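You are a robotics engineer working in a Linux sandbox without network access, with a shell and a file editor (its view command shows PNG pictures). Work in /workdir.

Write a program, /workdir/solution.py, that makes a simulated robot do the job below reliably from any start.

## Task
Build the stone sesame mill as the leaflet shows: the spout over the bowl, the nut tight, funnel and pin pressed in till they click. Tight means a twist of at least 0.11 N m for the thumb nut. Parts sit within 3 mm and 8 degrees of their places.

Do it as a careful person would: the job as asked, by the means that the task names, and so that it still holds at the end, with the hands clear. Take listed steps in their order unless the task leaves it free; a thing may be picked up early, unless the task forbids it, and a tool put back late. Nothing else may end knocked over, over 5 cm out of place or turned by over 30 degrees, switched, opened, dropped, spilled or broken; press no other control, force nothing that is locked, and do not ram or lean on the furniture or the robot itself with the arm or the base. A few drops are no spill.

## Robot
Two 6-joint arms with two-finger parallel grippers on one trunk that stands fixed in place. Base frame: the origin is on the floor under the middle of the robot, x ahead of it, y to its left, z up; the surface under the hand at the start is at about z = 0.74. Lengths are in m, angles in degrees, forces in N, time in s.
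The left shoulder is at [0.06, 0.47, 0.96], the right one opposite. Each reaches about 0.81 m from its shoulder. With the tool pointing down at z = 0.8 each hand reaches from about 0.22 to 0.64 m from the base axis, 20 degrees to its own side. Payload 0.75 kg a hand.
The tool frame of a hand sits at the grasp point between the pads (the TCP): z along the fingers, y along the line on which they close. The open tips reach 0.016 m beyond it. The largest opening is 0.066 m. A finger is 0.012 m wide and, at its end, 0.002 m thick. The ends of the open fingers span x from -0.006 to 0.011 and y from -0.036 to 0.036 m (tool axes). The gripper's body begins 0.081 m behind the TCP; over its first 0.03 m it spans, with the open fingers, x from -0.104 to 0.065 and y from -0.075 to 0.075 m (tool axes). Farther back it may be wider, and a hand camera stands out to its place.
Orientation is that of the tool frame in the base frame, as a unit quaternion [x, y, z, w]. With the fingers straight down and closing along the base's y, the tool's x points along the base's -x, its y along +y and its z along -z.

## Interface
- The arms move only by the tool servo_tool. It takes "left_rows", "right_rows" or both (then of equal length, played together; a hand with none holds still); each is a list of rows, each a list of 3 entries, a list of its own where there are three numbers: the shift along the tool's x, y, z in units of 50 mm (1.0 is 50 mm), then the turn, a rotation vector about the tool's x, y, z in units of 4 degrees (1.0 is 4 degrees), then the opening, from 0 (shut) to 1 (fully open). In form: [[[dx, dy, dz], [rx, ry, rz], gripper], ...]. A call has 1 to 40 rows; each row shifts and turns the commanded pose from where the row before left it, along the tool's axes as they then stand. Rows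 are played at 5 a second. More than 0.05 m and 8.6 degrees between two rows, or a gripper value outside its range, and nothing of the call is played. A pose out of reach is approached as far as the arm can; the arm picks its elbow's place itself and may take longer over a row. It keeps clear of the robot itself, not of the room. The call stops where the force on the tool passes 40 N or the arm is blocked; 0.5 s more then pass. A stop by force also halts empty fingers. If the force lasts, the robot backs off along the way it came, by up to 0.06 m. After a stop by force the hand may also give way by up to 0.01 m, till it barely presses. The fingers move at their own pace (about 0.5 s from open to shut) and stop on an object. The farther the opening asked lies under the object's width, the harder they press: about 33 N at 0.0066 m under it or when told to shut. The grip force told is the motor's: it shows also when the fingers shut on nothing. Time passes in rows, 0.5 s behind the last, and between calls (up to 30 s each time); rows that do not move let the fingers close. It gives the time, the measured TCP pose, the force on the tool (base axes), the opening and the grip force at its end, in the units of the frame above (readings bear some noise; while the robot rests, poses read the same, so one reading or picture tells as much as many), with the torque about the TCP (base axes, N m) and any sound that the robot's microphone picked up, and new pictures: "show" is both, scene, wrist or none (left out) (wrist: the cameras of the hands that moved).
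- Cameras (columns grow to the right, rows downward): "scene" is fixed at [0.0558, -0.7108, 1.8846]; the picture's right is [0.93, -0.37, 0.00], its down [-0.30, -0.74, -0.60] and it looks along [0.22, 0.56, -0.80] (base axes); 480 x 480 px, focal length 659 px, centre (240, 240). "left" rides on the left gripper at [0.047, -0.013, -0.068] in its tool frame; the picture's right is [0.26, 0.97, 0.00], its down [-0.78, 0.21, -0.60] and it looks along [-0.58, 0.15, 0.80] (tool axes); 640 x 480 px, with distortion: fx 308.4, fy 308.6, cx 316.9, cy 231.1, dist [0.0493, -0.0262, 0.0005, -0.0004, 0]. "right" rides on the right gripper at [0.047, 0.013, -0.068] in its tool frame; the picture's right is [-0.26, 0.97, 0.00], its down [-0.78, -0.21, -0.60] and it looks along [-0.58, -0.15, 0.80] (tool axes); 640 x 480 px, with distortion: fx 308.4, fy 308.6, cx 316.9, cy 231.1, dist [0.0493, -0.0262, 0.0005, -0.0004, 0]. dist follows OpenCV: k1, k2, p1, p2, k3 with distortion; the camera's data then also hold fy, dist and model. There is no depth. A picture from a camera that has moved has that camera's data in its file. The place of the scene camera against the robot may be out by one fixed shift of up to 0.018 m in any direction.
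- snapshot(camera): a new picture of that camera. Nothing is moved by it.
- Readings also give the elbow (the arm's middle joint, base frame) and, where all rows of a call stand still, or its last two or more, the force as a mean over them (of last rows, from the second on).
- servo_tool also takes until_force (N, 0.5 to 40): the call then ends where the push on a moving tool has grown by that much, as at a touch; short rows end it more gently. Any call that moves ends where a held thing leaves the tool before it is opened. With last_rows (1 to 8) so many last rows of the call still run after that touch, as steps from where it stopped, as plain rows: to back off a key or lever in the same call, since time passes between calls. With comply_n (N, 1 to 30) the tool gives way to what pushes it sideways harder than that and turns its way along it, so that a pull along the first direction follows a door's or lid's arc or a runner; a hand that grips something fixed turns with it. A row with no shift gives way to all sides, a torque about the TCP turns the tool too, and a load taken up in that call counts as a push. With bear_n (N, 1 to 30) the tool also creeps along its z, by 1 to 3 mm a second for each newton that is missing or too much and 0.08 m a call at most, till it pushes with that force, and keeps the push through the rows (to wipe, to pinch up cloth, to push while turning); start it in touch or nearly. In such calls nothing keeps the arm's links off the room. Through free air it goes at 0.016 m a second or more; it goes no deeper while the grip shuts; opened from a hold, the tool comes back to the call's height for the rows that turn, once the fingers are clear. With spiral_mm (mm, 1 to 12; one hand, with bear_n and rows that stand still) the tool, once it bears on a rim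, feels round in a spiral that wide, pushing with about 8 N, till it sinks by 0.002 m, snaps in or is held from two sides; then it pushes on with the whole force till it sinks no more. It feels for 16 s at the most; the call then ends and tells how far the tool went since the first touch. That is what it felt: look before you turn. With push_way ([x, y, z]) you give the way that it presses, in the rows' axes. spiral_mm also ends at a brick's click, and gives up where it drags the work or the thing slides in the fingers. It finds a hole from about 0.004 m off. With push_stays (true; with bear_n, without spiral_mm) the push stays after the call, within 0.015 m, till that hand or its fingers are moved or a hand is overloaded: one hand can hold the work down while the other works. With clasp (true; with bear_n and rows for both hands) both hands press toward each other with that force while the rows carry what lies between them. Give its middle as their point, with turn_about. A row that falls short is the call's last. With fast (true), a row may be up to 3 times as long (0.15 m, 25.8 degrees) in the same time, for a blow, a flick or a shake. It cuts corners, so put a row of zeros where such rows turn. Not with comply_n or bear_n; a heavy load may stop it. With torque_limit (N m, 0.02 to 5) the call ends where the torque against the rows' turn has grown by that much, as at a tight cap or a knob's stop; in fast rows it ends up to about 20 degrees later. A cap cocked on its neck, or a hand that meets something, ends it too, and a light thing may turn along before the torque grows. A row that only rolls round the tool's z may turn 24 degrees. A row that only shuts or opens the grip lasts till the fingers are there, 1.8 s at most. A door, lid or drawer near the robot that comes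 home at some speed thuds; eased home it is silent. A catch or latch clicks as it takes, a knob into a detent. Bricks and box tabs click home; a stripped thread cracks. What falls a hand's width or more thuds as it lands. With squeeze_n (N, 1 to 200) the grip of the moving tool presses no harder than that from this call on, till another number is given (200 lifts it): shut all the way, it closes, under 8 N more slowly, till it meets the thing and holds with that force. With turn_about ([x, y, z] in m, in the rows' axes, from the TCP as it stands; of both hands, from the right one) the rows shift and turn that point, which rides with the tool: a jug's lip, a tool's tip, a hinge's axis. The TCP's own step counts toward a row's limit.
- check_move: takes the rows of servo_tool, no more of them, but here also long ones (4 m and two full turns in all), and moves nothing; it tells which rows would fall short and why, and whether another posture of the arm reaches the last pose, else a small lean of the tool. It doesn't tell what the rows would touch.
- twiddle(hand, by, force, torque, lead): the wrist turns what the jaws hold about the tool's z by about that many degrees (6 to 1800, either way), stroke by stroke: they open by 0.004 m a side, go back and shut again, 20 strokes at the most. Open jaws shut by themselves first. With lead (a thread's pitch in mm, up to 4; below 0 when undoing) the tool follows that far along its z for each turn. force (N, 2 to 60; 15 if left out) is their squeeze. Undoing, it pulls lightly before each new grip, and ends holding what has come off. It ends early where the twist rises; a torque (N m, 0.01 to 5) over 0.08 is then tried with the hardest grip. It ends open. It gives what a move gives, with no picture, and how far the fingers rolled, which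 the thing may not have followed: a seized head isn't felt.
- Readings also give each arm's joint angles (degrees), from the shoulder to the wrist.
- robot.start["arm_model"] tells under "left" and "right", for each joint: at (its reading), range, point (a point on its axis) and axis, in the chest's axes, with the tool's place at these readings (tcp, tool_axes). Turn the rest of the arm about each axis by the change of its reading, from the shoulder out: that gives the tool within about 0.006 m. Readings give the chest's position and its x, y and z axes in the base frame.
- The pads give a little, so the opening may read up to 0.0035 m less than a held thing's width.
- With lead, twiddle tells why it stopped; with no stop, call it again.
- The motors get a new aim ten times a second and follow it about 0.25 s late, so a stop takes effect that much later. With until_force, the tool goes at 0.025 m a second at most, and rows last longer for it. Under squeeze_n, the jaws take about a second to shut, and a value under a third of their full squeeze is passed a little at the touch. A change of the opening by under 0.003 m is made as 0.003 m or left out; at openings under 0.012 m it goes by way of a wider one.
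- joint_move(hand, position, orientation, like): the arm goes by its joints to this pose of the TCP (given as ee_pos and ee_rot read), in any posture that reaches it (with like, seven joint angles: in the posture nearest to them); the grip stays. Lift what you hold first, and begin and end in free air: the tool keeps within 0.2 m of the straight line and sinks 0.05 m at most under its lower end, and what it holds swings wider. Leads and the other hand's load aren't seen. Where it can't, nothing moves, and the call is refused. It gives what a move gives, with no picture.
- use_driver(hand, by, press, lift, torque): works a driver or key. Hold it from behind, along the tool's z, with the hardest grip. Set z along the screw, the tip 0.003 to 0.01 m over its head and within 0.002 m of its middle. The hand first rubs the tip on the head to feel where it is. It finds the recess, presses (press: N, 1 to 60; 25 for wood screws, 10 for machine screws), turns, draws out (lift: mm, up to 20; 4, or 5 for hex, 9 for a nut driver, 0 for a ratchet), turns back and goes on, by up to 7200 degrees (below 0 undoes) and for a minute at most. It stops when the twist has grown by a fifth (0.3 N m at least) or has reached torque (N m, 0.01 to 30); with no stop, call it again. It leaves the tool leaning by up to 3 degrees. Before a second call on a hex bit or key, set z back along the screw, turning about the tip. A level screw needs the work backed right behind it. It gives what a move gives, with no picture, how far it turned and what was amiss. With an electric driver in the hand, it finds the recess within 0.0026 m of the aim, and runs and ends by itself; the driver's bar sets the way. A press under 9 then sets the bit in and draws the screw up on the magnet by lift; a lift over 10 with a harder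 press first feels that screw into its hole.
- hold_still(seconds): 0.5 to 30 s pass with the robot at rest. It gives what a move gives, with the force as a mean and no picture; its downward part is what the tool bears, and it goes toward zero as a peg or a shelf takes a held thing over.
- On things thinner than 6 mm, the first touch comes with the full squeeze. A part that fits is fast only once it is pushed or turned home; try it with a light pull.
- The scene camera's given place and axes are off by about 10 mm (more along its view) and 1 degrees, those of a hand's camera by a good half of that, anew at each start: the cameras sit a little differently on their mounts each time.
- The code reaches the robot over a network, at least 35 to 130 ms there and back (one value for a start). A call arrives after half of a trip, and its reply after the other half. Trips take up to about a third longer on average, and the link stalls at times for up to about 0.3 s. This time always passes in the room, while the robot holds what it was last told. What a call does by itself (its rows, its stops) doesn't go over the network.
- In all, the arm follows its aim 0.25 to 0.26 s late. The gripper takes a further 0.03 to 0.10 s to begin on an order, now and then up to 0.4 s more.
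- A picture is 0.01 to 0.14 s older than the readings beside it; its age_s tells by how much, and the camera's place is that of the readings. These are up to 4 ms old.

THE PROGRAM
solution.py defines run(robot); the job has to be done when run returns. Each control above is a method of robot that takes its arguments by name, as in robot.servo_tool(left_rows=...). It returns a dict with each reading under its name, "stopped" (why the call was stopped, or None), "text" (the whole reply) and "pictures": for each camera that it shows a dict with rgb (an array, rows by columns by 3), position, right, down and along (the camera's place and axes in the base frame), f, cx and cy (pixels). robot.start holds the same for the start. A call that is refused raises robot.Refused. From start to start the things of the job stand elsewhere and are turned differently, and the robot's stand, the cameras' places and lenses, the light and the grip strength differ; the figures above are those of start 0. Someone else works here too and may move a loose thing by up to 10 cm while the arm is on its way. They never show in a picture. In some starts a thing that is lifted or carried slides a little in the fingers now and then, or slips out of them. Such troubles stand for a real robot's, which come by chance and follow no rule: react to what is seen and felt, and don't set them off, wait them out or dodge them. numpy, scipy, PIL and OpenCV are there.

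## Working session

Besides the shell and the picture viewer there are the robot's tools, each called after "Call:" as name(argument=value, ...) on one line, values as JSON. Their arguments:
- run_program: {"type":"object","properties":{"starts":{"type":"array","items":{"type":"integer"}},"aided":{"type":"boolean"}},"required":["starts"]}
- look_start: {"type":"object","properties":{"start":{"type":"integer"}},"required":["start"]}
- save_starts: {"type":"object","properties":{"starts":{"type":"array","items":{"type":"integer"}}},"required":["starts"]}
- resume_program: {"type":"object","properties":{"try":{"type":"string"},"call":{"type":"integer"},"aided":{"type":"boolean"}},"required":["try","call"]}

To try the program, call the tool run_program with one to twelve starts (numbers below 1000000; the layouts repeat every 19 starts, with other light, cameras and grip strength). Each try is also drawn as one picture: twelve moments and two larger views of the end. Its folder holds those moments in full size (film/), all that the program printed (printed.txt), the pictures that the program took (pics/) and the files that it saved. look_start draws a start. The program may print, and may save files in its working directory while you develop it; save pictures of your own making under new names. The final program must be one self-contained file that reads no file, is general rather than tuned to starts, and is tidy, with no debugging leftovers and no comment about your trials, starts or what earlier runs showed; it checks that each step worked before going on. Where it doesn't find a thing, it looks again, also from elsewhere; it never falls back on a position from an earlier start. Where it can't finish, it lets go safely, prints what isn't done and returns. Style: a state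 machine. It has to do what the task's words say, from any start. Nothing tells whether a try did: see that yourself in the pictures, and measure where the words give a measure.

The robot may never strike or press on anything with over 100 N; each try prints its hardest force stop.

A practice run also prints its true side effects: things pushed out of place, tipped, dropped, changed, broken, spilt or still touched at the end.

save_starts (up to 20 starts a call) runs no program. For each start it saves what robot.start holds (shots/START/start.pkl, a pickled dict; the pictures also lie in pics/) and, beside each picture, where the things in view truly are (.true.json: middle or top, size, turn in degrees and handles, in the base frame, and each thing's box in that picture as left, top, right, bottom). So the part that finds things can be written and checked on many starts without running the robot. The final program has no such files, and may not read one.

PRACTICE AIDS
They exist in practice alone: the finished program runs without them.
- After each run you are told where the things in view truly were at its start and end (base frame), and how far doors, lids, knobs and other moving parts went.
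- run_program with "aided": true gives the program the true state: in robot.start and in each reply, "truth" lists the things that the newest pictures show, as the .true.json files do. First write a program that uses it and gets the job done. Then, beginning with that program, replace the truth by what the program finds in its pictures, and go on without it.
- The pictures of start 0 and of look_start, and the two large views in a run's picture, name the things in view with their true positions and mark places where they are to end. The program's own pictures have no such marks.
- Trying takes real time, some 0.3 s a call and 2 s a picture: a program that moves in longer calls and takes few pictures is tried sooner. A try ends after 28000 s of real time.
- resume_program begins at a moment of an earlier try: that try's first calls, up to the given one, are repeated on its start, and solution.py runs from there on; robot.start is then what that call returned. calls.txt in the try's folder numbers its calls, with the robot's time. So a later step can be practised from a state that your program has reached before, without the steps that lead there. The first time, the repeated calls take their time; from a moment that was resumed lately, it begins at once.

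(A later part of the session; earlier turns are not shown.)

Call:
run_program(starts=[140,141,142,143,144,145,146,147,148,149,150,151])

```text
start 140: the program ran to its end; ended at 1298 s after 692 calls; force stops 0; side effects: none; picture: runs/046_start140/film.png
truly, at the start (base frame, m): mill base middle [0.469, 0.069, 0.826], turned -92.0 degrees; sesame bowl middle [0.363, -0.228, 0.765], turned -82.0 degrees; catch pan middle [0.365, 0.318, 0.756], turned -88.0 degrees; furrowed millstone middle [0.562, 0.469, 0.766], turned -177.0 degrees; runner stone middle [0.549, 0.3, 0.769], turned -89.0 degrees; brass collar middle [0.53, -0.343, 0.752], turned 94.0 degrees; wooden grip middle [0.507, -0.296, 0.771], turned -89.0 degrees; thumb nut middle [0.398, -0.348, 0.753], turned 5.0 degrees; copper funnel middle [0.483, -0.379, 0.752], turned 119.0 degrees; handle pin middle [0.47, -0.198, 0.756], turned 73.0 degrees; mill fittings board middle [0.476, -0.215, 0.751], turned -89.0 degrees; millstone board middle [0.472, 0.36, 0.744], turned -89.0 degrees
truly, at the end (base frame, m): mill base middle [0.469, 0.069, 0.826], turned -92.0 degrees; sesame bowl middle [0.466, -0.006, 0.779], turned 5.0 degrees; catch pan middle [0.47, 0.09, 0.814], turned -92.0 degrees; furrowed millstone middle [0.47, 0.104, 0.838], turned 90.0 degrees; runner stone middle [0.469, 0.104, 0.865], turned -92.0 degrees; brass collar middle [0.469, 0.104, 0.892], turned -158.0 degrees; wooden grip middle [0.469, 0.069, 0.899], turned -67.0 degrees; thumb nut middle [0.47, 0.104, 0.907], turned 154.0 degrees; copper funnel middle [0.47, 0.14, 0.882], turned 49.0 degrees; handle pin middle [0.469, 0.069, 0.888], turned -146.0 degrees; millstone board middle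 [0.472, 0.36, 0.744], turned -89.0 degrees; mill fittings board middle [0.476, -0.215, 0.751], turned -89.0 degrees
The mill is built. The thumb nut bore 0.18 N m; funnel and pin clicked.

start 141: the program ran to its end; ended at 1275 s after 674 calls; force stops 1, the hardest at 40 N; side effects: none; picture: runs/046_start141/film.png
truly, at the start (base frame, m): mill base middle [0.462, -0.03, 0.826], turned 167.0 degrees; sesame bowl middle [0.346, -0.261, 0.765], turned -137.0 degrees; catch pan middle [0.376, 0.28, 0.756], turned -82.0 degrees; furrowed millstone middle [0.531, 0.411, 0.766], turned -68.0 degrees; runner stone middle [0.513, 0.226, 0.769], turned -82.0 degrees; brass collar middle [0.53, -0.258, 0.754], turned 71.0 degrees; wooden grip middle [0.506, -0.385, 0.771], turned 80.0 degrees; thumb nut middle [0.38, -0.353, 0.756], turned -74.0 degrees; copper funnel middle [0.344, -0.424, 0.76], turned -30.0 degrees; handle pin middle [0.46, -0.366, 0.756], turned 11.0 degrees; mill fittings board middle [0.456, -0.319, 0.751], turned -83.0 degrees; millstone board middle [0.429, 0.276, 0.744], turned -82.0 degrees
truly, at the end (base frame, m): mill base middle [0.462, -0.03, 0.826], turned 167.0 degrees; sesame bowl middle [0.389, -0.013, 0.779], turned 15.0 degrees; catch pan middle [0.483, -0.035, 0.814], turned 167.0 degrees; furrowed millstone middle [0.496, -0.038, 0.838], turned -106.0 degrees; runner stone middle [0.496, -0.038, 0.865], turned 167.0 degrees; brass collar middle [0.496, -0.038, 0.892], turned 151.0 degrees; wooden grip middle [0.461, -0.03, 0.899], turned 65.0 degrees; thumb nut middle [0.496, -0.038, 0.907], turned 144.0 degrees; copper funnel middle [0.531, -0.046, 0.882], turned 93.0 degrees; handle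 pin middle [0.461, -0.03, 0.888], turned -170.0 degrees; mill fittings board middle [0.456, -0.319, 0.751], turned -83.0 degrees; millstone board middle [0.43, 0.276, 0.744], turned -82.0 degrees
Trouble in step ENTER (furrowed stone): the left arm was stopped: stopped in row 3 (left hand): the force on the tool passed its limit at 40 N (the readings are from after the stop); the commanded pose is now the measured one
The mill is built. The thumb nut bore 0.21 N m; funnel and pin clicked.

start 142: the program ran to its end; ended at 1434 s after 771 calls; force stops 0; side effects: none; picture: runs/046_start142/film.png
truly, at the start (base frame, m): mill base middle [0.453, 0.017, 0.826], turned -83.0 degrees; sesame bowl middle [0.292, -0.456, 0.757], turned -136.0 degrees; catch pan middle [0.347, 0.329, 0.756], turned -93.0 degrees; furrowed millstone middle [0.542, 0.427, 0.766], turned 142.0 degrees; runner stone middle [0.472, 0.249, 0.769], turned -93.0 degrees; brass collar middle [0.35, -0.351, 0.754], turned 80.0 degrees; wooden grip middle [0.399, -0.327, 0.771], turned 13.0 degrees; thumb nut middle [0.296, -0.355, 0.756], turned 123.0 degrees; copper funnel middle [0.517, -0.158, 0.76], turned -93.0 degrees; handle pin middle [0.389, -0.247, 0.756], turned 90.0 degrees; millstone board middle [0.399, 0.315, 0.744], turned -93.0 degrees; mill fittings board middle [0.405, -0.265, 0.751], turned -90.0 degrees
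truly, at the end (base frame, m): mill base middle [0.453, 0.017, 0.826], turned -83.0 degrees; sesame bowl middle [0.462, -0.056, 0.779], turned 136.0 degrees; catch pan middle [0.451, 0.038, 0.814], turned -83.0 degrees; furrowed millstone middle [0.449, 0.052, 0.838], turned 97.0 degrees; runner stone middle [0.449, 0.052, 0.865], turned -82.0 degrees; brass collar middle [0.449, 0.052, 0.892], turned 51.0 degrees; wooden grip middle [0.455, 0.016, 0.899], turned -13.0 degrees; thumb nut middle [0.449, 0.052, 0.907], turned 79.0 degrees; copper funnel middle [0.444, 0.088, 0.882], turned -178.0 degrees; handle pin middle [0.454, 0.016, 0.888], turned -44.0 degrees; millstone board middle [0.399, 0.315, 0.744], turned -93.0 degrees; mill fittings board middle [0.405, -0.265, 0.751], turned -90.0 degrees; blue tea bowl middle [0.373, -0.688, 0.763], turned -90.0 degrees
Trouble in step CARRY (furrowed stone): the left arm was stopped: stopped in row 5 (left hand): the held thing left the tool; the commanded pose is now the measured one
Trouble in step PICK (handle pin): the handle pin isn't where it was
Trouble in step PICK (handle pin): the handle pin isn't where it was
Trouble in step PICK (handle pin): the handle pin isn't where it was
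The mill is built. The thumb nut bore 0.20 N m; funnel and pin clicked.

start 143: the program ran to its end; ended at 1515 s after 813 calls; force stops 0; side effects: none; picture: runs/046_start143/film.png
truly, at the start (base frame, m): mill base middle [0.404, 0.015, 0.826], turned 175.0 degrees; sesame bowl middle [0.318, 0.157, 0.757], turned 61.0 degrees; catch pan middle [0.326, 0.379, 0.756], turned -82.0 degrees; furrowed millstone middle [0.471, 0.5, 0.766], turned 122.0 degrees; runner stone middle [0.499, 0.311, 0.769], turned -82.0 degrees; brass collar middle [0.484, -0.232, 0.754], turned -165.0 degrees; wooden grip middle [0.39, -0.293, 0.771], turned 26.0 degrees; thumb nut middle [0.277, -0.355, 0.751], turned -108.0 degrees; copper funnel middle [0.491, -0.312, 0.76], turned 53.0 degrees; handle pin middle [0.367, -0.256, 0.756], turned -4.0 degrees; mill fittings board middle [0.394, -0.217, 0.751], turned -89.0 degrees; millstone board middle [0.414, 0.362, 0.744], turned -82.0 degrees; sesame mill leaflet middle [0.72, 0.024, 0.873], turned -87.0 degrees
truly, at the end (base frame, m): mill base middle [0.459, 0.029, 0.826], turned 174.0 degrees; sesame bowl middle [0.384, 0.036, 0.779], turned 69.0 degrees; catch pan middle [0.48, 0.027, 0.814], turned 174.0 degrees; furrowed millstone middle [0.494, 0.025, 0.838], turned 81.0 degrees; runner stone middle [0.494, 0.026, 0.865], turned 177.0 degrees; brass collar middle [0.494, 0.026, 0.892], turned 155.0 degrees; wooden grip middle [0.459, 0.028, 0.899], turned -26.0 degrees; thumb nut middle [0.494, 0.025, 0.907], turned 24.0 degrees; copper funnel middle [0.53, 0.024, 0.882], turned 90.0 degrees; handle pin middle [0.458, 0.028, 0.888], turned -176.0 degrees; millstone board middle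 [0.414, 0.362, 0.744], turned -82.0 degrees; mill fittings board middle [0.394, -0.217, 0.751], turned -89.0 degrees
Trouble in step SURVEY (table): the base isn't where it was
The mill is built. The thumb nut bore 0.15 N m; funnel and pin clicked.

start 144: the program ran to its end; ended at 1145 s after 608 calls; force stops 0; side effects: none; picture: runs/046_start144/film.png
truly, at the start (base frame, m): mill base middle [0.426, -0.008, 0.826], turned -164.0 degrees; sesame bowl middle [0.337, -0.176, 0.765], turned 47.0 degrees; catch pan middle [0.393, 0.289, 0.756], turned 104.0 degrees; furrowed millstone middle [0.579, 0.32, 0.766], turned -100.0 degrees; runner stone middle [0.542, 0.199, 0.769], turned -96.0 degrees; brass collar middle [0.559, -0.18, 0.754], turned 95.0 degrees; wooden grip middle [0.485, -0.347, 0.771], turned -90.0 degrees; thumb nut middle [0.337, -0.306, 0.756], turned 6.0 degrees; copper funnel middle [0.559, -0.376, 0.76], turned 131.0 degrees; handle pin middle [0.418, -0.224, 0.756], turned 172.0 degrees; millstone board middle [0.473, 0.269, 0.744], turned -96.0 degrees; mill fittings board middle [0.455, -0.265, 0.751], turned -90.0 degrees
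truly, at the end (base frame, m): mill base middle [0.426, -0.007, 0.826], turned -164.0 degrees; sesame bowl middle [0.354, -0.029, 0.779], turned 54.0 degrees; catch pan middle [0.446, -0.002, 0.814], turned -163.0 degrees; furrowed millstone middle [0.459, 0.002, 0.838], turned -164.0 degrees; runner stone middle [0.459, 0.002, 0.865], turned -163.0 degrees; brass collar middle [0.459, 0.002, 0.892], turned 62.0 degrees; wooden grip middle [0.426, -0.008, 0.899], turned -129.0 degrees; thumb nut middle [0.459, 0.002, 0.907], turned 128.0 degrees; copper funnel middle [0.494, 0.012, 0.882], turned 115.0 degrees; handle pin middle [0.425, -0.008, 0.888], turned -168.0 degrees; millstone board middle [0.473, 0.269, 0.744], turned -96.0 degrees; mill fittings board middle [0.455, -0.265, 0.751], turned -90.0 degrees
The mill is built. The thumb nut bore 0.20 N m; funnel and pin clicked.

start 145: the program ran to its end; ended at 1389 s after 729 calls; force stops 0; side effects: none; picture: runs/046_start145/film.png
truly, at the start (base frame, m): mill base middle [0.477, 0.052, 0.826], turned -89.0 degrees; sesame bowl middle [0.324, 0.019, 0.757], turned -104.0 degrees; catch pan middle [0.4, 0.365, 0.756], turned -100.0 degrees; furrowed millstone middle [0.586, 0.396, 0.766], turned -45.0 degrees; runner stone middle [0.514, 0.271, 0.769], turned -100.0 degrees; brass collar middle [0.358, -0.391, 0.746], turned -106.0 degrees; wooden grip middle [0.456, -0.288, 0.771], turned 35.0 degrees; thumb nut middle [0.299, -0.094, 0.748], turned -122.0 degrees; copper funnel middle [0.607, -0.231, 0.756], turned -96.0 degrees; handle pin middle [0.418, -0.154, 0.756], turned 119.0 degrees; millstone board middle [0.45, 0.345, 0.744], turned -100.0 degrees; mill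 fittings board middle [0.455, -0.215, 0.751], turned -90.0 degrees; sesame mill leaflet middle [0.746, 0.062, 0.873], turned -83.0 degrees
truly, at the end (base frame, m): mill base middle [0.477, 0.052, 0.826], turned -89.0 degrees; sesame bowl middle [0.479, -0.024, 0.779], turned -74.0 degrees; catch pan middle [0.476, 0.073, 0.814], turned -89.0 degrees; furrowed millstone middle [0.476, 0.087, 0.838], turned -88.0 degrees; runner stone middle [0.476, 0.087, 0.865], turned -89.0 degrees; brass collar middle [0.476, 0.087, 0.892], turned 49.0 degrees; wooden grip middle [0.477, 0.051, 0.899], turned 15.0 degrees; thumb nut middle [0.476, 0.087, 0.907], turned -177.0 degrees; copper funnel middle [0.475, 0.123, 0.882], turned -162.0 degrees; handle pin middle [0.477, 0.051, 0.888], turned -147.0 degrees; millstone board middle [0.45, 0.345, 0.744], turned -100.0 degrees; mill fittings board middle [0.455, -0.215, 0.751], turned -90.0 degrees
The mill is built. The thumb nut bore 0.23 N m; funnel and pin clicked.

start 146: the program ran to its end; ended at 1316 s after 675 calls; force stops 0; side effects: none; picture: runs/046_start146/film.png
truly, at the start (base frame, m): mill base middle [0.498, 0.057, 0.826], turned -86.0 degrees; sesame bowl middle [0.385, -0.387, 0.757], turned -101.0 degrees; catch pan middle [0.453, 0.376, 0.756], turned -95.0 degrees; furrowed millstone middle [0.645, 0.425, 0.766], turned 119.0 degrees; runner stone middle [0.574, 0.291, 0.769], turned -95.0 degrees; brass collar middle [0.544, -0.096, 0.754], turned 79.0 degrees; wooden grip middle [0.494, -0.294, 0.771], turned -158.0 degrees; thumb nut middle [0.478, -0.406, 0.748], turned 147.0 degrees; copper funnel middle [0.426, -0.238, 0.76], turned -156.0 degrees;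 handle pin middle [0.494, -0.181, 0.756], turned -57.0 degrees; millstone board middle [0.504, 0.36, 0.744], turned -95.0 degrees; mill fittings board middle [0.505, -0.215, 0.751], turned -90.0 degrees
truly, at the end (base frame, m): mill base middle [0.497, 0.057, 0.826], turned -86.0 degrees; sesame bowl middle [0.503, -0.018, 0.779], turned -19.0 degrees; catch pan middle [0.496, 0.078, 0.814], turned -86.0 degrees; furrowed millstone middle [0.495, 0.092, 0.838], turned 92.0 degrees; runner stone middle [0.495, 0.092, 0.865], turned -87.0 degrees; brass collar middle [0.495, 0.092, 0.892], turned 55.0 degrees; wooden grip middle [0.497, 0.056, 0.899], turned -163.0 degrees; thumb nut middle [0.495, 0.092, 0.907], turned 146.0 degrees; copper funnel middle [0.493, 0.128, 0.882], turned 9.0 degrees; handle pin middle [0.497, 0.056, 0.888], turned 170.0 degrees; millstone board middle [0.504, 0.36, 0.744], turned -95.0 degrees; blue tea bowl middle [0.473, -0.638, 0.763], turned -90.0 degrees; mill fittings board middle [0.505, -0.215, 0.751], turned -90.0 degrees
Trouble in step PICK (furrowed stone): the left arm was stopped: stopped in row 7 (left hand): the held thing left the tool; the commanded pose is now the measured one
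The mill is built. The thumb nut bore 0.22 N m; funnel and pin clicked.

start 147: the program ran to its end; ended at 1159 s after 617 calls; force stops 0; side effects: none; picture: runs/046_start147/film.png
truly, at the start (base frame, m): mill base middle [0.441, 0.077, 0.826], turned -168.0 degrees; sesame bowl middle [0.326, -0.329, 0.765], turned -43.0 degrees; catch pan middle [0.386, 0.355, 0.756], turned -89.0 degrees; furrowed millstone middle [0.57, 0.417, 0.766], turned -80.0 degrees; runner stone middle [0.515, 0.284, 0.769], turned -89.0 degrees; brass collar middle [0.29, -0.14, 0.75], turned 51.0 degrees; wooden grip middle [0.487, -0.292, 0.771], turned 35.0 degrees; thumb nut middle [0.431, -0.13, 0.756], turned -155.0 degrees; copper funnel middle [0.468, -0.408, 0.752], turned -46.0 degrees; handle pin middle [0.463, -0.191, 0.756], turned 53.0 degrees; mill fittings board middle [0.437, -0.222, 0.751], turned -88.0 degrees; millstone board middle [0.438, 0.345, 0.744], turned -89.0 degrees
truly, at the end (base frame, m): mill base middle [0.441, 0.077, 0.826], turned -168.0 degrees; sesame bowl middle [0.369, 0.062, 0.779], turned 70.0 degrees; catch pan middle [0.461, 0.081, 0.814], turned -168.0 degrees; furrowed millstone middle [0.476, 0.084, 0.838], turned -168.0 degrees; runner stone middle [0.475, 0.084, 0.865], turned -168.0 degrees; brass collar middle [0.475, 0.084, 0.892], turned -83.0 degrees; wooden grip middle [0.441, 0.077, 0.899], turned 8.0 degrees; thumb nut middle [0.475, 0.084, 0.907], turned -73.0 degrees; copper funnel middle [0.51, 0.092, 0.882], turned -6.0 degrees; handle pin middle [0.44, 0.077, 0.888], turned -170.0 degrees; millstone board middle [0.438, 0.345, 0.744], turned -89.0 degrees; mill fittings board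 middle [0.437, -0.222, 0.751], turned -88.0 degrees; blue tea bowl middle [0.423, -0.638, 0.763], turned -90.0 degrees
The mill is built. The thumb nut bore 0.21 N m; funnel and pin clicked.

start 148: the program ran to its end; ended at 1309 s after 672 calls; force stops 0; side effects: none; picture: runs/046_start148/film.png
truly, at the start (base frame, m): mill base middle [0.496, -0.047, 0.826], turned -89.0 degrees; sesame bowl middle [0.408, -0.533, 0.757], turned -129.0 degrees; catch pan middle [0.359, 0.211, 0.756], turned 102.0 degrees; furrowed millstone middle [0.45, 0.431, 0.764], turned 128.0 degrees; runner stone middle [0.536, 0.283, 0.769], turned -87.0 degrees; brass collar middle [0.326, -0.314, 0.754], turned 50.0 degrees; wooden grip middle [0.424, -0.395, 0.771], turned -164.0 degrees; thumb nut middle [0.561, -0.197, 0.756], turned -101.0 degrees; copper funnel middle [0.573, -0.369, 0.76], turned -87.0 degrees; handle pin middle [0.473, -0.357, 0.756], turned -152.0 degrees; mill fittings board middle [0.455, -0.315, 0.751], turned -90.0 degrees; millstone board middle [0.434, 0.279, 0.744], turned -85.0 degrees
truly, at the end (base frame, m): mill base middle [0.496, -0.046, 0.826], turned -89.0 degrees; sesame bowl middle [0.497, -0.121, 0.779], turned -170.0 degrees; catch pan middle [0.495, -0.025, 0.814], turned -88.0 degrees; furrowed millstone middle [0.495, -0.011, 0.838], turned 89.0 degrees; runner stone middle [0.495, -0.011, 0.865], turned -90.0 degrees; brass collar middle [0.495, -0.011, 0.892], turned -174.0 degrees; wooden grip middle [0.495, -0.047, 0.899], turned -164.0 degrees; thumb nut middle [0.495, -0.011, 0.907], turned -150.0 degrees; copper funnel middle [0.495, 0.025, 0.882], turned -162.0 degrees; handle pin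 middle [0.495, -0.047, 0.888], turned -169.0 degrees; millstone board middle [0.434, 0.278, 0.744], turned -85.0 degrees; mill fittings board middle [0.455, -0.315, 0.751], turned -90.0 degrees
The mill is built. The thumb nut bore 0.20 N m; funnel and pin clicked.

start 149: the program ran to its end; ended at 1282 s after 660 calls; force stops 0; side effects: none; picture: runs/046_start149/film.png
truly, at the start (base frame, m): mill base middle [0.456, 0.057, 0.826], turned -91.0 degrees; sesame bowl middle [0.385, -0.414, 0.757], turned -145.0 degrees; catch pan middle [0.399, 0.395, 0.756], turned -94.0 degrees; furrowed millstone middle [0.571, 0.496, 0.766], turned -54.0 degrees; runner stone middle [0.54, 0.299, 0.769], turned -14.0 degrees; brass collar middle [0.56, -0.348, 0.751], turned 174.0 degrees; wooden grip middle [0.485, -0.297, 0.771], turned -90.0 degrees; thumb nut middle [0.612, -0.04, 0.748], turned -116.0 degrees; copper funnel middle [0.625, 0.031, 0.752], turned -107.0 degrees; handle pin middle [0.42, -0.27, 0.756], turned 117.0 degrees; millstone board middle [0.45, 0.38, 0.744], turned -94.0 degrees; mill fittings board middle [0.455, -0.215, 0.751], turned -90.0 degrees
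truly, at the end (base frame, m): mill base middle [0.456, 0.057, 0.826], turned -91.0 degrees; sesame bowl middle [0.454, -0.018, 0.779], turned -6.0 degrees; catch pan middle [0.457, 0.078, 0.814], turned -91.0 degrees; furrowed millstone middle [0.457, 0.092, 0.838], turned -91.0 degrees; runner stone middle [0.457, 0.092, 0.865], turned -91.0 degrees; brass collar middle [0.457, 0.093, 0.892], turned -66.0 degrees; wooden grip middle [0.485, -0.297, 0.771], turned -90.0 degrees; thumb nut middle [0.457, 0.092, 0.907], turned -109.0 degrees; copper funnel middle [0.637, 0.003, 0.752], turned 150.0 degrees; handle pin middle [0.416, -0.272, 0.756], turned -166.0 degrees; millstone board middle [0.45, 0.38, 0.744], turned -94.0 degrees; mill fittings board middle [0.455, -0.215, 0.751], turned -90.0 degrees
Trouble in step PICK (funnel): the fingers missed the funnel
Trouble in step RECOVER (funnel): the left arm was stopped: out of reach
Trouble in step PLAN (funnel): no grasp takes the funnel to its place
Trouble in step PLAN (funnel): no grasp takes the funnel to its place
Trouble in step PLAN (funnel): no grasp takes the funnel to its place
Trouble in step PLAN (funnel): no grasp takes the funnel to its place
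Trouble in step PLAN (funnel): no grasp takes the funnel to its place
Trouble in step LOCATE (funnel): the funnel isn't found
Not done: funnel, handle pin, wooden grip.

start 150: the program ran to its end; ended at 1519 s after 783 calls; force stops 0; side effects: none; picture: runs/046_start150/film.png
truly, at the start (base frame, m): mill base middle [0.449, 0.056, 0.826], turned 169.0 degrees; sesame bowl middle [0.571, -0.169, 0.765], turned -138.0 degrees; catch pan middle [0.352, 0.382, 0.756], turned -93.0 degrees; furrowed millstone middle [0.59, 0.437, 0.765], turned 102.0 degrees; runner stone middle [0.547, 0.305, 0.769], turned 87.0 degrees; brass collar middle [0.56, -0.346, 0.752], turned 69.0 degrees; wooden grip middle [0.466, -0.308, 0.771], turned 126.0 degrees; thumb nut middle [0.325, -0.38, 0.748], turned 171.0 degrees; copper funnel middle [0.5, -0.401, 0.752], turned -158.0 degrees; handle pin middle [0.457, -0.21, 0.756], turned -78.0 degrees; mill fittings board middle [0.455, -0.215, 0.751], turned -90.0 degrees; millstone board middle [0.447, 0.384, 0.744], turned -89.0 degrees
truly, at the end (base frame, m): mill base middle [0.449, 0.056, 0.826], turned 169.0 degrees; sesame bowl middle [0.376, 0.069, 0.779], turned -92.0 degrees; catch pan middle [0.47, 0.051, 0.814], turned 169.0 degrees; furrowed millstone middle [0.483, 0.049, 0.838], turned 82.0 degrees; runner stone middle [0.483, 0.049, 0.865], turned 172.0 degrees; brass collar middle [0.484, 0.049, 0.892], turned 174.0 degrees; wooden grip middle [0.448, 0.055, 0.899], turned 95.0 degrees; thumb nut middle [0.483, 0.049, 0.907], turned -66.0 degrees; copper funnel middle [0.519, 0.044, 0.882], turned 130.0 degrees; handle pin middle [0.447, 0.055, 0.888], turned 160.0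 degrees; millstone board middle [0.447, 0.384, 0.744], turned -89.0 degrees; mill fittings board middle [0.455, -0.215, 0.751], turned -90.0 degrees
Trouble in step CARRY (funnel): the right arm was stopped: stopped in row 6 (right hand): the held thing left the tool; the commanded pose is now the measured one
The mill is built. The thumb nut bore 0.19 N m; funnel and pin clicked.

start 151: the program ran to its end; ended at 1333 s after 689 calls; force stops 0; side effects: none; picture: runs/046_start151/film.png
truly, at the start (base frame, m): mill base middle [0.506, -0.049, 0.826], turned -85.0 degrees; sesame bowl middle [0.358, -0.041, 0.757], turned 140.0 degrees; catch pan middle [0.393, 0.271, 0.756], turned -86.0 degrees; furrowed millstone middle [0.584, 0.382, 0.765], turned -88.0 degrees; runner stone middle [0.556, 0.208, 0.769], turned -1.0 degrees; brass collar middle [0.349, -0.517, 0.746], turned 124.0 degrees; wooden grip middle [0.485, -0.397, 0.771], turned -90.0 degrees; thumb nut middle [0.505, -0.223, 0.756], turned -157.0 degrees; copper funnel middle [0.529, -0.476, 0.752], turned -87.0 degrees; handle pin middle [0.491, -0.354, 0.756], turned -169.0 degrees; millstone board middle [0.445, 0.264, 0.744], turned -86.0 degrees; mill fittings board middle [0.455, -0.315, 0.751], turned -90.0 degrees
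truly, at the end (base frame, m): mill base middle [0.506, -0.049, 0.826], turned -85.0 degrees; sesame bowl middle [0.513, -0.124, 0.779], turned -166.0 degrees; catch pan middle [0.504, -0.028, 0.814], turned -84.0 degrees; furrowed millstone middle [0.503, -0.014, 0.838], turned -88.0 degrees; runner stone middle [0.503, -0.014, 0.865], turned -83.0 degrees; brass collar middle [0.503, -0.014, 0.892], turned -60.0 degrees; wooden grip middle [0.508, -0.049, 0.899], turned -87.0 degrees; thumb nut middle [0.503, -0.014, 0.907], turned 151.0 degrees; copper funnel middle [0.499, 0.022, 0.882], turned -165.0 degrees; handle pin middle [0.508, -0.049, 0.888], turned -103.0 degrees; mill fittings board middle [0.454, -0.315, 0.751], turned -90.0 degrees; millstone board middle [0.445, 0.263, 0.744], turned -86.0 degrees
The mill is built. The thumb nut bore 0.19 N m; funnel and pin clicked.
```

```bash
cd /workdir; cmp solution.py w/final_v2.py && echo same; ls runs/046_start149; cat runs/046_start149/printed.txt | tail -40; wc -l src/*.py
```

```text
same
calls.txt
film
film.png
pics
printed.txt
solution.py
Trouble in step PICK (funnel): the fingers missed the funnel
Trouble in step RECOVER (funnel): the left arm was stopped: out of reach
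Trouble in step PLAN (funnel): no grasp takes the funnel to its place
Trouble in step PLAN (funnel): no grasp takes the funnel to its place
Trouble in step PLAN (funnel): no grasp takes the funnel to its place
Trouble in step PLAN (funnel): no grasp takes the funnel to its place
Trouble in step PLAN (funnel): no grasp takes the funnel to its place
Trouble in step LOCATE (funnel): the funnel isn't found
Not done: funnel, handle pin, wooden grip.
    36 src/00_head.py
   144 src/10_geom.py
   148 src/20_arm.py
    86 src/30_view.py
   114 src/35_calib.py
   110 src/40_shape.py
    86 src/42_parts.py
   150 src/45_fit.py
   255 src/50_find.py
   144 src/55_scene.py
   269 src/60_plan.py
   154 src/70_work.py
   657 src/80_build.py
  2353 total
```

```bash
cd /workdir; cat src/60_plan.py
```

```text
# ---------------------------------------------------------------- planning grasps and views

HEADINGS = np.arange(0, 360, 10)
PAD_MIDDLE = 3 * MM
FINGERTIP = np.array([[x, 0, FINGER[0, 0]] for x in FINGER[0, 1:3]]) * MM
SIGHT = unit([-0.42, 0.0, 0.91])


def box_points(x0, x1, half_width, z0, z1):
    axes = [np.linspace(a, b, int(abs(b - a) / 14) + 2) for a, b in ((x0, x1), (-half_width, half_width), (z0, z1))]
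    x, y, z = (grid.ravel() for grid in np.meshgrid(*axes))
    return np.c_[x, y, z][(x == x0) | (x == x1) | (np.abs(y) == half_width) | (z == z0)]


# The gripper's rail, its camera, the bracket opposite the camera and the wrist.
BODY = np.vstack([box_points(-20, 20, 76, -70, -97), box_points(20, 67, 28, -66, -90),
                  box_points(-110, -30, 27, -93, -120)] + [ring(45, z, count=10) for z in (-130, -170, -210)]) * MM


def hand_cloud(width):
    """Points on the fingers and the gripper's body, each with the room that it needs."""
    corners = finger_corners(width, np.array([16.5, 13, 9, 4, -1, -7, -13, -20, -28, -36, -44, -53, -62]))
    corners[..., 1] = np.clip(corners[..., 1], -width / 2 - 0.033, width / 2 + 0.033)
    fingers = np.concatenate([corners, (corners + corners[:, :, [1, 3, 0, 2]]) / 2], 2).reshape(-1, 3)
    margins = np.r_[1 * MM + 0.06 * (16.5 * MM - fingers[:, 2]), np.full(len(BODY), 7 * MM)]
    return np.c_[np.vstack([fingers, BODY]), margins]


@dataclass(frozen=True)
class Hold:
    """How a part is held: with the fingers closing across its axis on a band of this width.

    `spots` pair a height on its axis with the tool z that meets it, in mm, the best first;
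    `leans` are the angles between axis and fingers; `squeeze` and `weight` are in N. Where the band is `shallow`,
    leaning fingers meet the axis with their leading corners. To press, the hand goes down by `plunge` from there.
    """
    width: float
    spots: tuple
    leans: tuple
    squeeze: float
    weight: float = 0.0
    shallow: bool = False
    plunge: float = 0.0
    leeway: float = 0.011

    @property
    def opening(self):
        return min(self.width + self.leeway, FULL_OPENING)

    def style(self, height, depth, lean):
        """The tool poses of one style at all headings. On a shallow band the fingers end at one height at any lean."""
        pad, axes = np.array([PAD_MIDDLE, 0, depth * MM]), leaning(HEADINGS, lean)
        if self.shallow:
            pad[0] += np.clip(0.12 * lean, -5.5, 5.5) * MM
            height += (depth - FINGER[0, 0]) - ((FINGERTIP - pad) @ axes[0, 2]).min() / MM
        return Pose(height * MM * UP - axes @ pad, axes)

    @cached_property
    def grasps(self):
        """Tool poses in the part's frame, by style and heading."""
        styles = [self.style(height, depth, lean) for height, depth in self.spots for lean in self.leans]
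        return Pose(np.concatenate([style.p for style in styles]), np.concatenate([style.R for style in styles]))

    @cached_property
    def drawbacks(self):
        """What speaks against each style."""
        return np.array([0.1 * rank + (0.004 + 0.001 * self.weight) * abs(lean) + 0.1 * (lean < 0)
                         for rank in range(len(self.spots)) for lean in self.leans])


STEEP = (0, 10, 20, 28, 35, 40, 45, 50, 55, 60, -15, -28)
FLAT = STEEP + (66, 73, -36, -41, -48, -56)
ANY = FLAT + (85, 100, 115, -70, -90, -110)
HOLDS = {
    bowl: Hold(0.058, ((32, 4), (32, 8)), STEEP, 20, 0.6),
    pan: Hold(0.0396, ((8.8, 14),), STEEP, 200, 2.5, shallow=True),
    bed: Hold(0.0302, ((30.3, 13),), STEEP, 200, 5.0, shallow=True),
    runner: Hold(0.040, ((36, 12),), STEEP, 200, 6.0, shallow=True),
    collar: Hold(0.026, ((8, 13), (9.5, 13)), STEEP, 20),
    nut: Hold(0.0295, ((10, 11), (12, 13)), STEEP, 20),
    funnel: Hold(0.0334, ((38, 9), (38, 12.5), (41, 12.5)), ANY, 20),
    pin: Hold(0.010, ((30, 12.5), (34, 14.5), (44, 13.5), (24, 13.5), (6, 13)), ANY, 200),
    grip: Hold(0.0222, ((33, 8), (36, 12)), FLAT, 20),
}
# Friction doesn't bear the push: the open fingers wedge in the funnel's mouth, and slide onto the pin's flange.
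PRESSES = {funnel: Hold(0.004, ((51.5, 11),), STEEP, 0, shallow=True, plunge=9 * MM),
           pin: Hold(0.010, ((21.6, 14.5), (24.6, 14.5)), STEEP, 200, shallow=True, plunge=3 * MM, leeway=0.02)}


@dataclass
class Move:
    """One carrying of a part. `grasp` is the tool in the part's frame; `taken` and `held` are the part in the
    tool's frame, as the fingers shut on it and as it was last seen."""
    worth: float
    arm: Arm
    grasp: Pose
    goal: Pose
    to_seat: bool = True
    taken: Pose = None
    held: Pose = None


def squared(kind, pose):
    """A round part's pose, turned about its own axis so that its y is level."""
    if kind.period:
        return pose
    return Pose(pose.p, about_z(bearing(pose.axis)) @ about_y(angle_between(pose.axis, UP)))


def spins(kind):
    """The turns about its axis with which a part may be put down. The runner can be turned once it is on."""
    return np.arange(0, 360, 10 if kind is runner else kind.period or 10)


def eased(count):
    """Shares from 0 to 1 in so many steps, short ones at both ends."""
    return (1 - np.cos(np.linspace(0, np.pi, count + 1))) / 2


class Planner:
    """Chooses grasps, views and routes. `whim` blurs its ranking, so that what has failed is tried another way."""

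    def __init__(self, arms, scene):
        self.arms, self.scene = arms, scene
        self.whim, self.random = 0.0, np.random.default_rng(0)

    def rise(self, kind, pose):
        """How far a part has to be lifted from a pose to be free of all beneath it."""
        points, rest = pose.place(kind.shape.points), self.scene.supposing(kind, None)
        blocked = [lift for lift in np.arange(0.03, 0.16, 0.004) if rest.gaps(points + lift * UP).min() < 0.014]
        return max(blocked, default=0.03) + 0.004

    def merits(self, kind, pose, grasps, hold):
        """How well each arm can take or leave a part at a pose with each grasp; below 0 where it can't.

        A stretched elbow mistakes its own friction for force, the more so under load.
        """
        rise, hover = self.rise(kind, pose), self.scene.hover(kind, pose)
        pose = pose.moved(-hover * UP) if abs(hover) < 4 * MM else pose
        tools, reach = pose @ grasps, []
        for arm in self.arms:
            low, high = arm.joints_for(tools), arm.joints_for(tools.moved(rise * UP))
            ease = np.minimum(np.minimum(joint_margin(low), joint_margin(high)) / 15,
                              (np.minimum(low, high)[:, 2] - JOINT_LOW[2]) / (25 + 5 * hold.weight))
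            reach.append(np.where(np.abs(low - high).max(1) < 50, np.minimum(ease, 1), -1))
        reach = np.array(reach)
        room = np.where(reach.max(0) > 0, 2.5 * MM, -1.0)
        there, gone, wide = self.scene.supposing(kind, pose), self.scene.supposing(kind, None), hand_cloud(hold.opening)
        shut = hand_cloud(hold.width) if hold.squeeze else wide
        for scene, cloud, lift in ((there, wide[:16], 0.0), (there, wide[::7], 0.0), (there, wide, 0.0),
                                   (there, wide, 0.01), (there, wide, 0.025), (gone, shut, -hold.plunge)):
            chosen = np.flatnonzero(room > 0)
            if len(chosen):
                room[chosen] = np.minimum(room[chosen], scene.clearance(tools[chosen].moved(lift * UP), cloud))
        merits = 1 + np.sqrt(np.abs(room) / (2.5 * MM)) + np.sqrt(np.abs(reach))
        return np.where((room > 0) & (reach > 0), merits + self.whim * self.random.random(reach.shape), -9)

    def options(self, kind, pose, holds=HOLDS):
        """The merits of a part's usual grasps, by arm, style and heading."""
        return self.merits(kind, pose, holds[kind].grasps, holds[kind]).reshape(2, -1, len(HEADINGS))

    def pair(self, kind, start, taking, goal, leaving):
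        """The best move from a start to a goal, given the options at both ends. Heavy parts are best kept level."""
        hold = HOLDS[kind]
        ends = (np.arange(len(HEADINGS))[:, None] + spins(kind) // 10) % len(HEADINGS)
        worth = taking[..., None] + leaving[..., ends] - hold.drawbacks[:, None, None]
        worth -= 0.002 * np.abs(wrapped(spins(kind), kind.period or 10))
        for arm, worths in zip(self.arms, worth) if hold.weight else ():
            first, last = (arm.joints_for(pose @ hold.grasps).reshape(-1, len(HEADINGS), 6) for pose in (start, goal))
            halfway = arm.tool_at(((first[:, :, None] + last[:, ends]) / 2).reshape(-1, 6))
            level = (halfway.R[:, 2] * hold.grasps.R[:, 2].repeat(len(spins(kind)), 0)).sum(1)
            tilts = np.degrees(np.arccos(level.clip(-1, 1))).reshape(worths.shape)
            worths -= 0.006 * hold.weight * np.maximum(tilts - 6, 0)
        arm, style, heading, k = np.unravel_index(worth.argmax(), worth.shape)
        grasp = hold.grasps[style * len(HEADINGS) + heading]
        return Move(worth.max(), self.arms[arm], grasp, goal.spun(spins(kind)[k]))

    def stopovers(self, kind, arms):
        """Poses in which a part can be put down for a while, within reach of these arms."""
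        for x, y, _ in self.scene.free_spots(kind, arms):
            for heading in range(0, kind.period or (360 if kind.tilts[0] else 1), 60):
                pose = resting(kind, about_z(heading) @ about_y(kind.tilts[0]), x, y)
                pose = pose.moved(-self.scene.hover(kind, pose) * UP)
                if self.scene.supposing(kind, None).gaps(pose.moved(0.01 * UP).place(kind.shape.points)).min() > 7 * MM:
                    yield pose

    def move(self, kind, seat, later=None):
        """The next move of a part: to its seat, or else to a stopover from which that can be done,
        now or, if a `later` planner is given, in that one's scene."""
        start = self.scene.poses[kind]
        taking, leaving = self.options(kind, start), (later or self).options(kind, seat)
        best = self.pair(kind, start, taking - 9 * bool(later), seat, leaving)
        arms = [self.arms[options.max((1, 2)).argmax()] for options in (taking, leaving)]
        for stopover in self.stopovers(kind, arms) if taking.max() > 0 and leaving.max() > 0 else ():
            if best.worth > (3.6 if best.to_seat else 4.2):
                break
            there = self.options(kind, stopover)
            first = self.pair(kind, start, taking, stopover, there)
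            second = self.pair(kind, stopover, later.options(kind, stopover) if later else there, seat, leaving)
            first = replace(first, worth=min(first.worth, second.worth - 0.8), to_seat=False)
            best = max(best, first, key=lambda move: move.worth)
        return best if best.worth > 0 else None

    def leaving(self, kind, arm, held, place):
        """The best tool pose for leaving a part at a place, as it lies in the hand, or None."""
        turns = spins(kind)
        grasps = Pose(np.zeros((len(turns), 3)), about_z(turns)) @ held.inverse()
        merits = self.merits(kind, place, grasps, HOLDS[kind])[self.arms.index(arm)] - 0.004 * np.abs(wrapped(turns))
        return place @ grasps[merits.argmax()] if merits.max() > 0 else None

    def pressing(self, kind):
        """The arm and the grasp that yield least in pressing a part home."""
        pose, hold, choices = self.scene.poses[kind], PRESSES[kind], []
        for arm, merits in zip(self.arms, self.options(kind, pose, PRESSES) - hold.drawbacks[:, None]):
            for k in np.flatnonzero(merits > 0):
                q = arm.joints_for(pose @ hold.grasps[k])
                softness = np.sum((arm.give(q, push=20) / 5) ** 2) + 0.02 * max(55 - q[2], 0)
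                choices.append((merits.flat[k] - softness, arm, hold.grasps[k]))
        if not choices:
            raise Trouble(f"no hand can press the {kind.name}")
        return max(choices, key=lambda choice: choice[0])[1:]

    def stroke(self, kind):
        """The arm and the run of tool poses, in the part's frame, that turn it farthest clockwise; or None."""
        pose, grasps, count = self.scene.poses[kind], HOLDS[kind].grasps, len(HEADINGS)
        runs = []
        for arm, options in zip(self.arms, self.options(kind, pose)):
            postures = arm.joints_for(pose @ grasps)
            for style, first in np.argwhere(options > 2.2):
                run = style * count + (first - np.arange(13)) % count
                leaps = np.r_[0, np.abs(np.diff(postures[run], axis=0)).max(1)]
                run = run[:np.argmin(np.r_[(options.ravel()[run] > 2.2) & (leaps < 25), False])]
                merit = options.ravel()[run].min() - HOLDS[kind].drawbacks[style]
                runs.append((len(run) + 6 * merit, arm, grasps[run]))
        return max(runs, key=lambda run: run[0])[1:] if runs else None

    def vantages(self, arm, target, distance, wishes):
        """For each wished heading (from the arm's own) and lean, the nearest free tool pose that shows the target."""
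        grids = np.meshgrid(np.arange(-90, 91, 10), np.arange(-25, 56, 5), [1, 1.25, 1.6])
        headings, leans, scales = (grid.ravel() for grid in grids)
        axes = leaning(bearing(target - SHOULDER[arm.side]) + headings, leans)
        focus = CAMERA_PLACE[arm.side] + distance * scales[:, None] * SIGHT
        tools = Pose(target - (axes @ focus[..., None])[..., 0], axes)
        postures = arm.joints_for(tools)
        free = np.flatnonzero((joint_margin(postures) > 3) & (postures[:, 2] > 30))
        free = free[self.scene.clearance(tools[free], hand_cloud(FULL_OPENING)) > 0.018]
        chosen = [free[np.argmin(np.hypot(headings[free] - heading, leans[free] - lean) + 50 * scales[free])]
                  for heading, lean in wishes if len(free)]
        return [tools[k] for k in dict.fromkeys(chosen)]

    def route(self, arm, end, cloud, scene, pace=1.0):
        """Postures that ease from the present one to another, arching over whatever stands between."""
        shares, routes = eased(int(1.5 * len(arm.between(arm.goal, end))) + 4)[:, None], []
        arch = np.sqrt(np.abs(np.sin(np.pi * shares))) * [0, -1, 0, 0, 0, 0]
        for height in (0, 2, 4, 7, 10, 14, 19, 25):
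            postures = arm.goal + shares * (end - arm.goal) + height * arch
            tools = arm.tool_at(postures)
            room = scene.clearance(tools, cloud)
            gone = [np.linalg.norm(tools.p - tools.p[k], axis=1) for k in (0, -1)]
            spare = (room - np.minimum(0.02, np.minimum(room[0] + 0.1 * gone[0], room[-1] + 0.1 * gone[1]))).min()
            routes.append((spare - 0.15 * MM * height, postures, tools))
            if spare > -2 * MM:
                break
        _, postures, tools = max(routes, key=lambda route: route[0])
        way = np.r_[0, np.cumsum(row_shares(tools))]
        marks = way[-1] * eased(int(1.4 * way[-1] / pace) + 3)[1:]
        return np.transpose([np.interp(marks, way, angles) for angles in postures.T])
```

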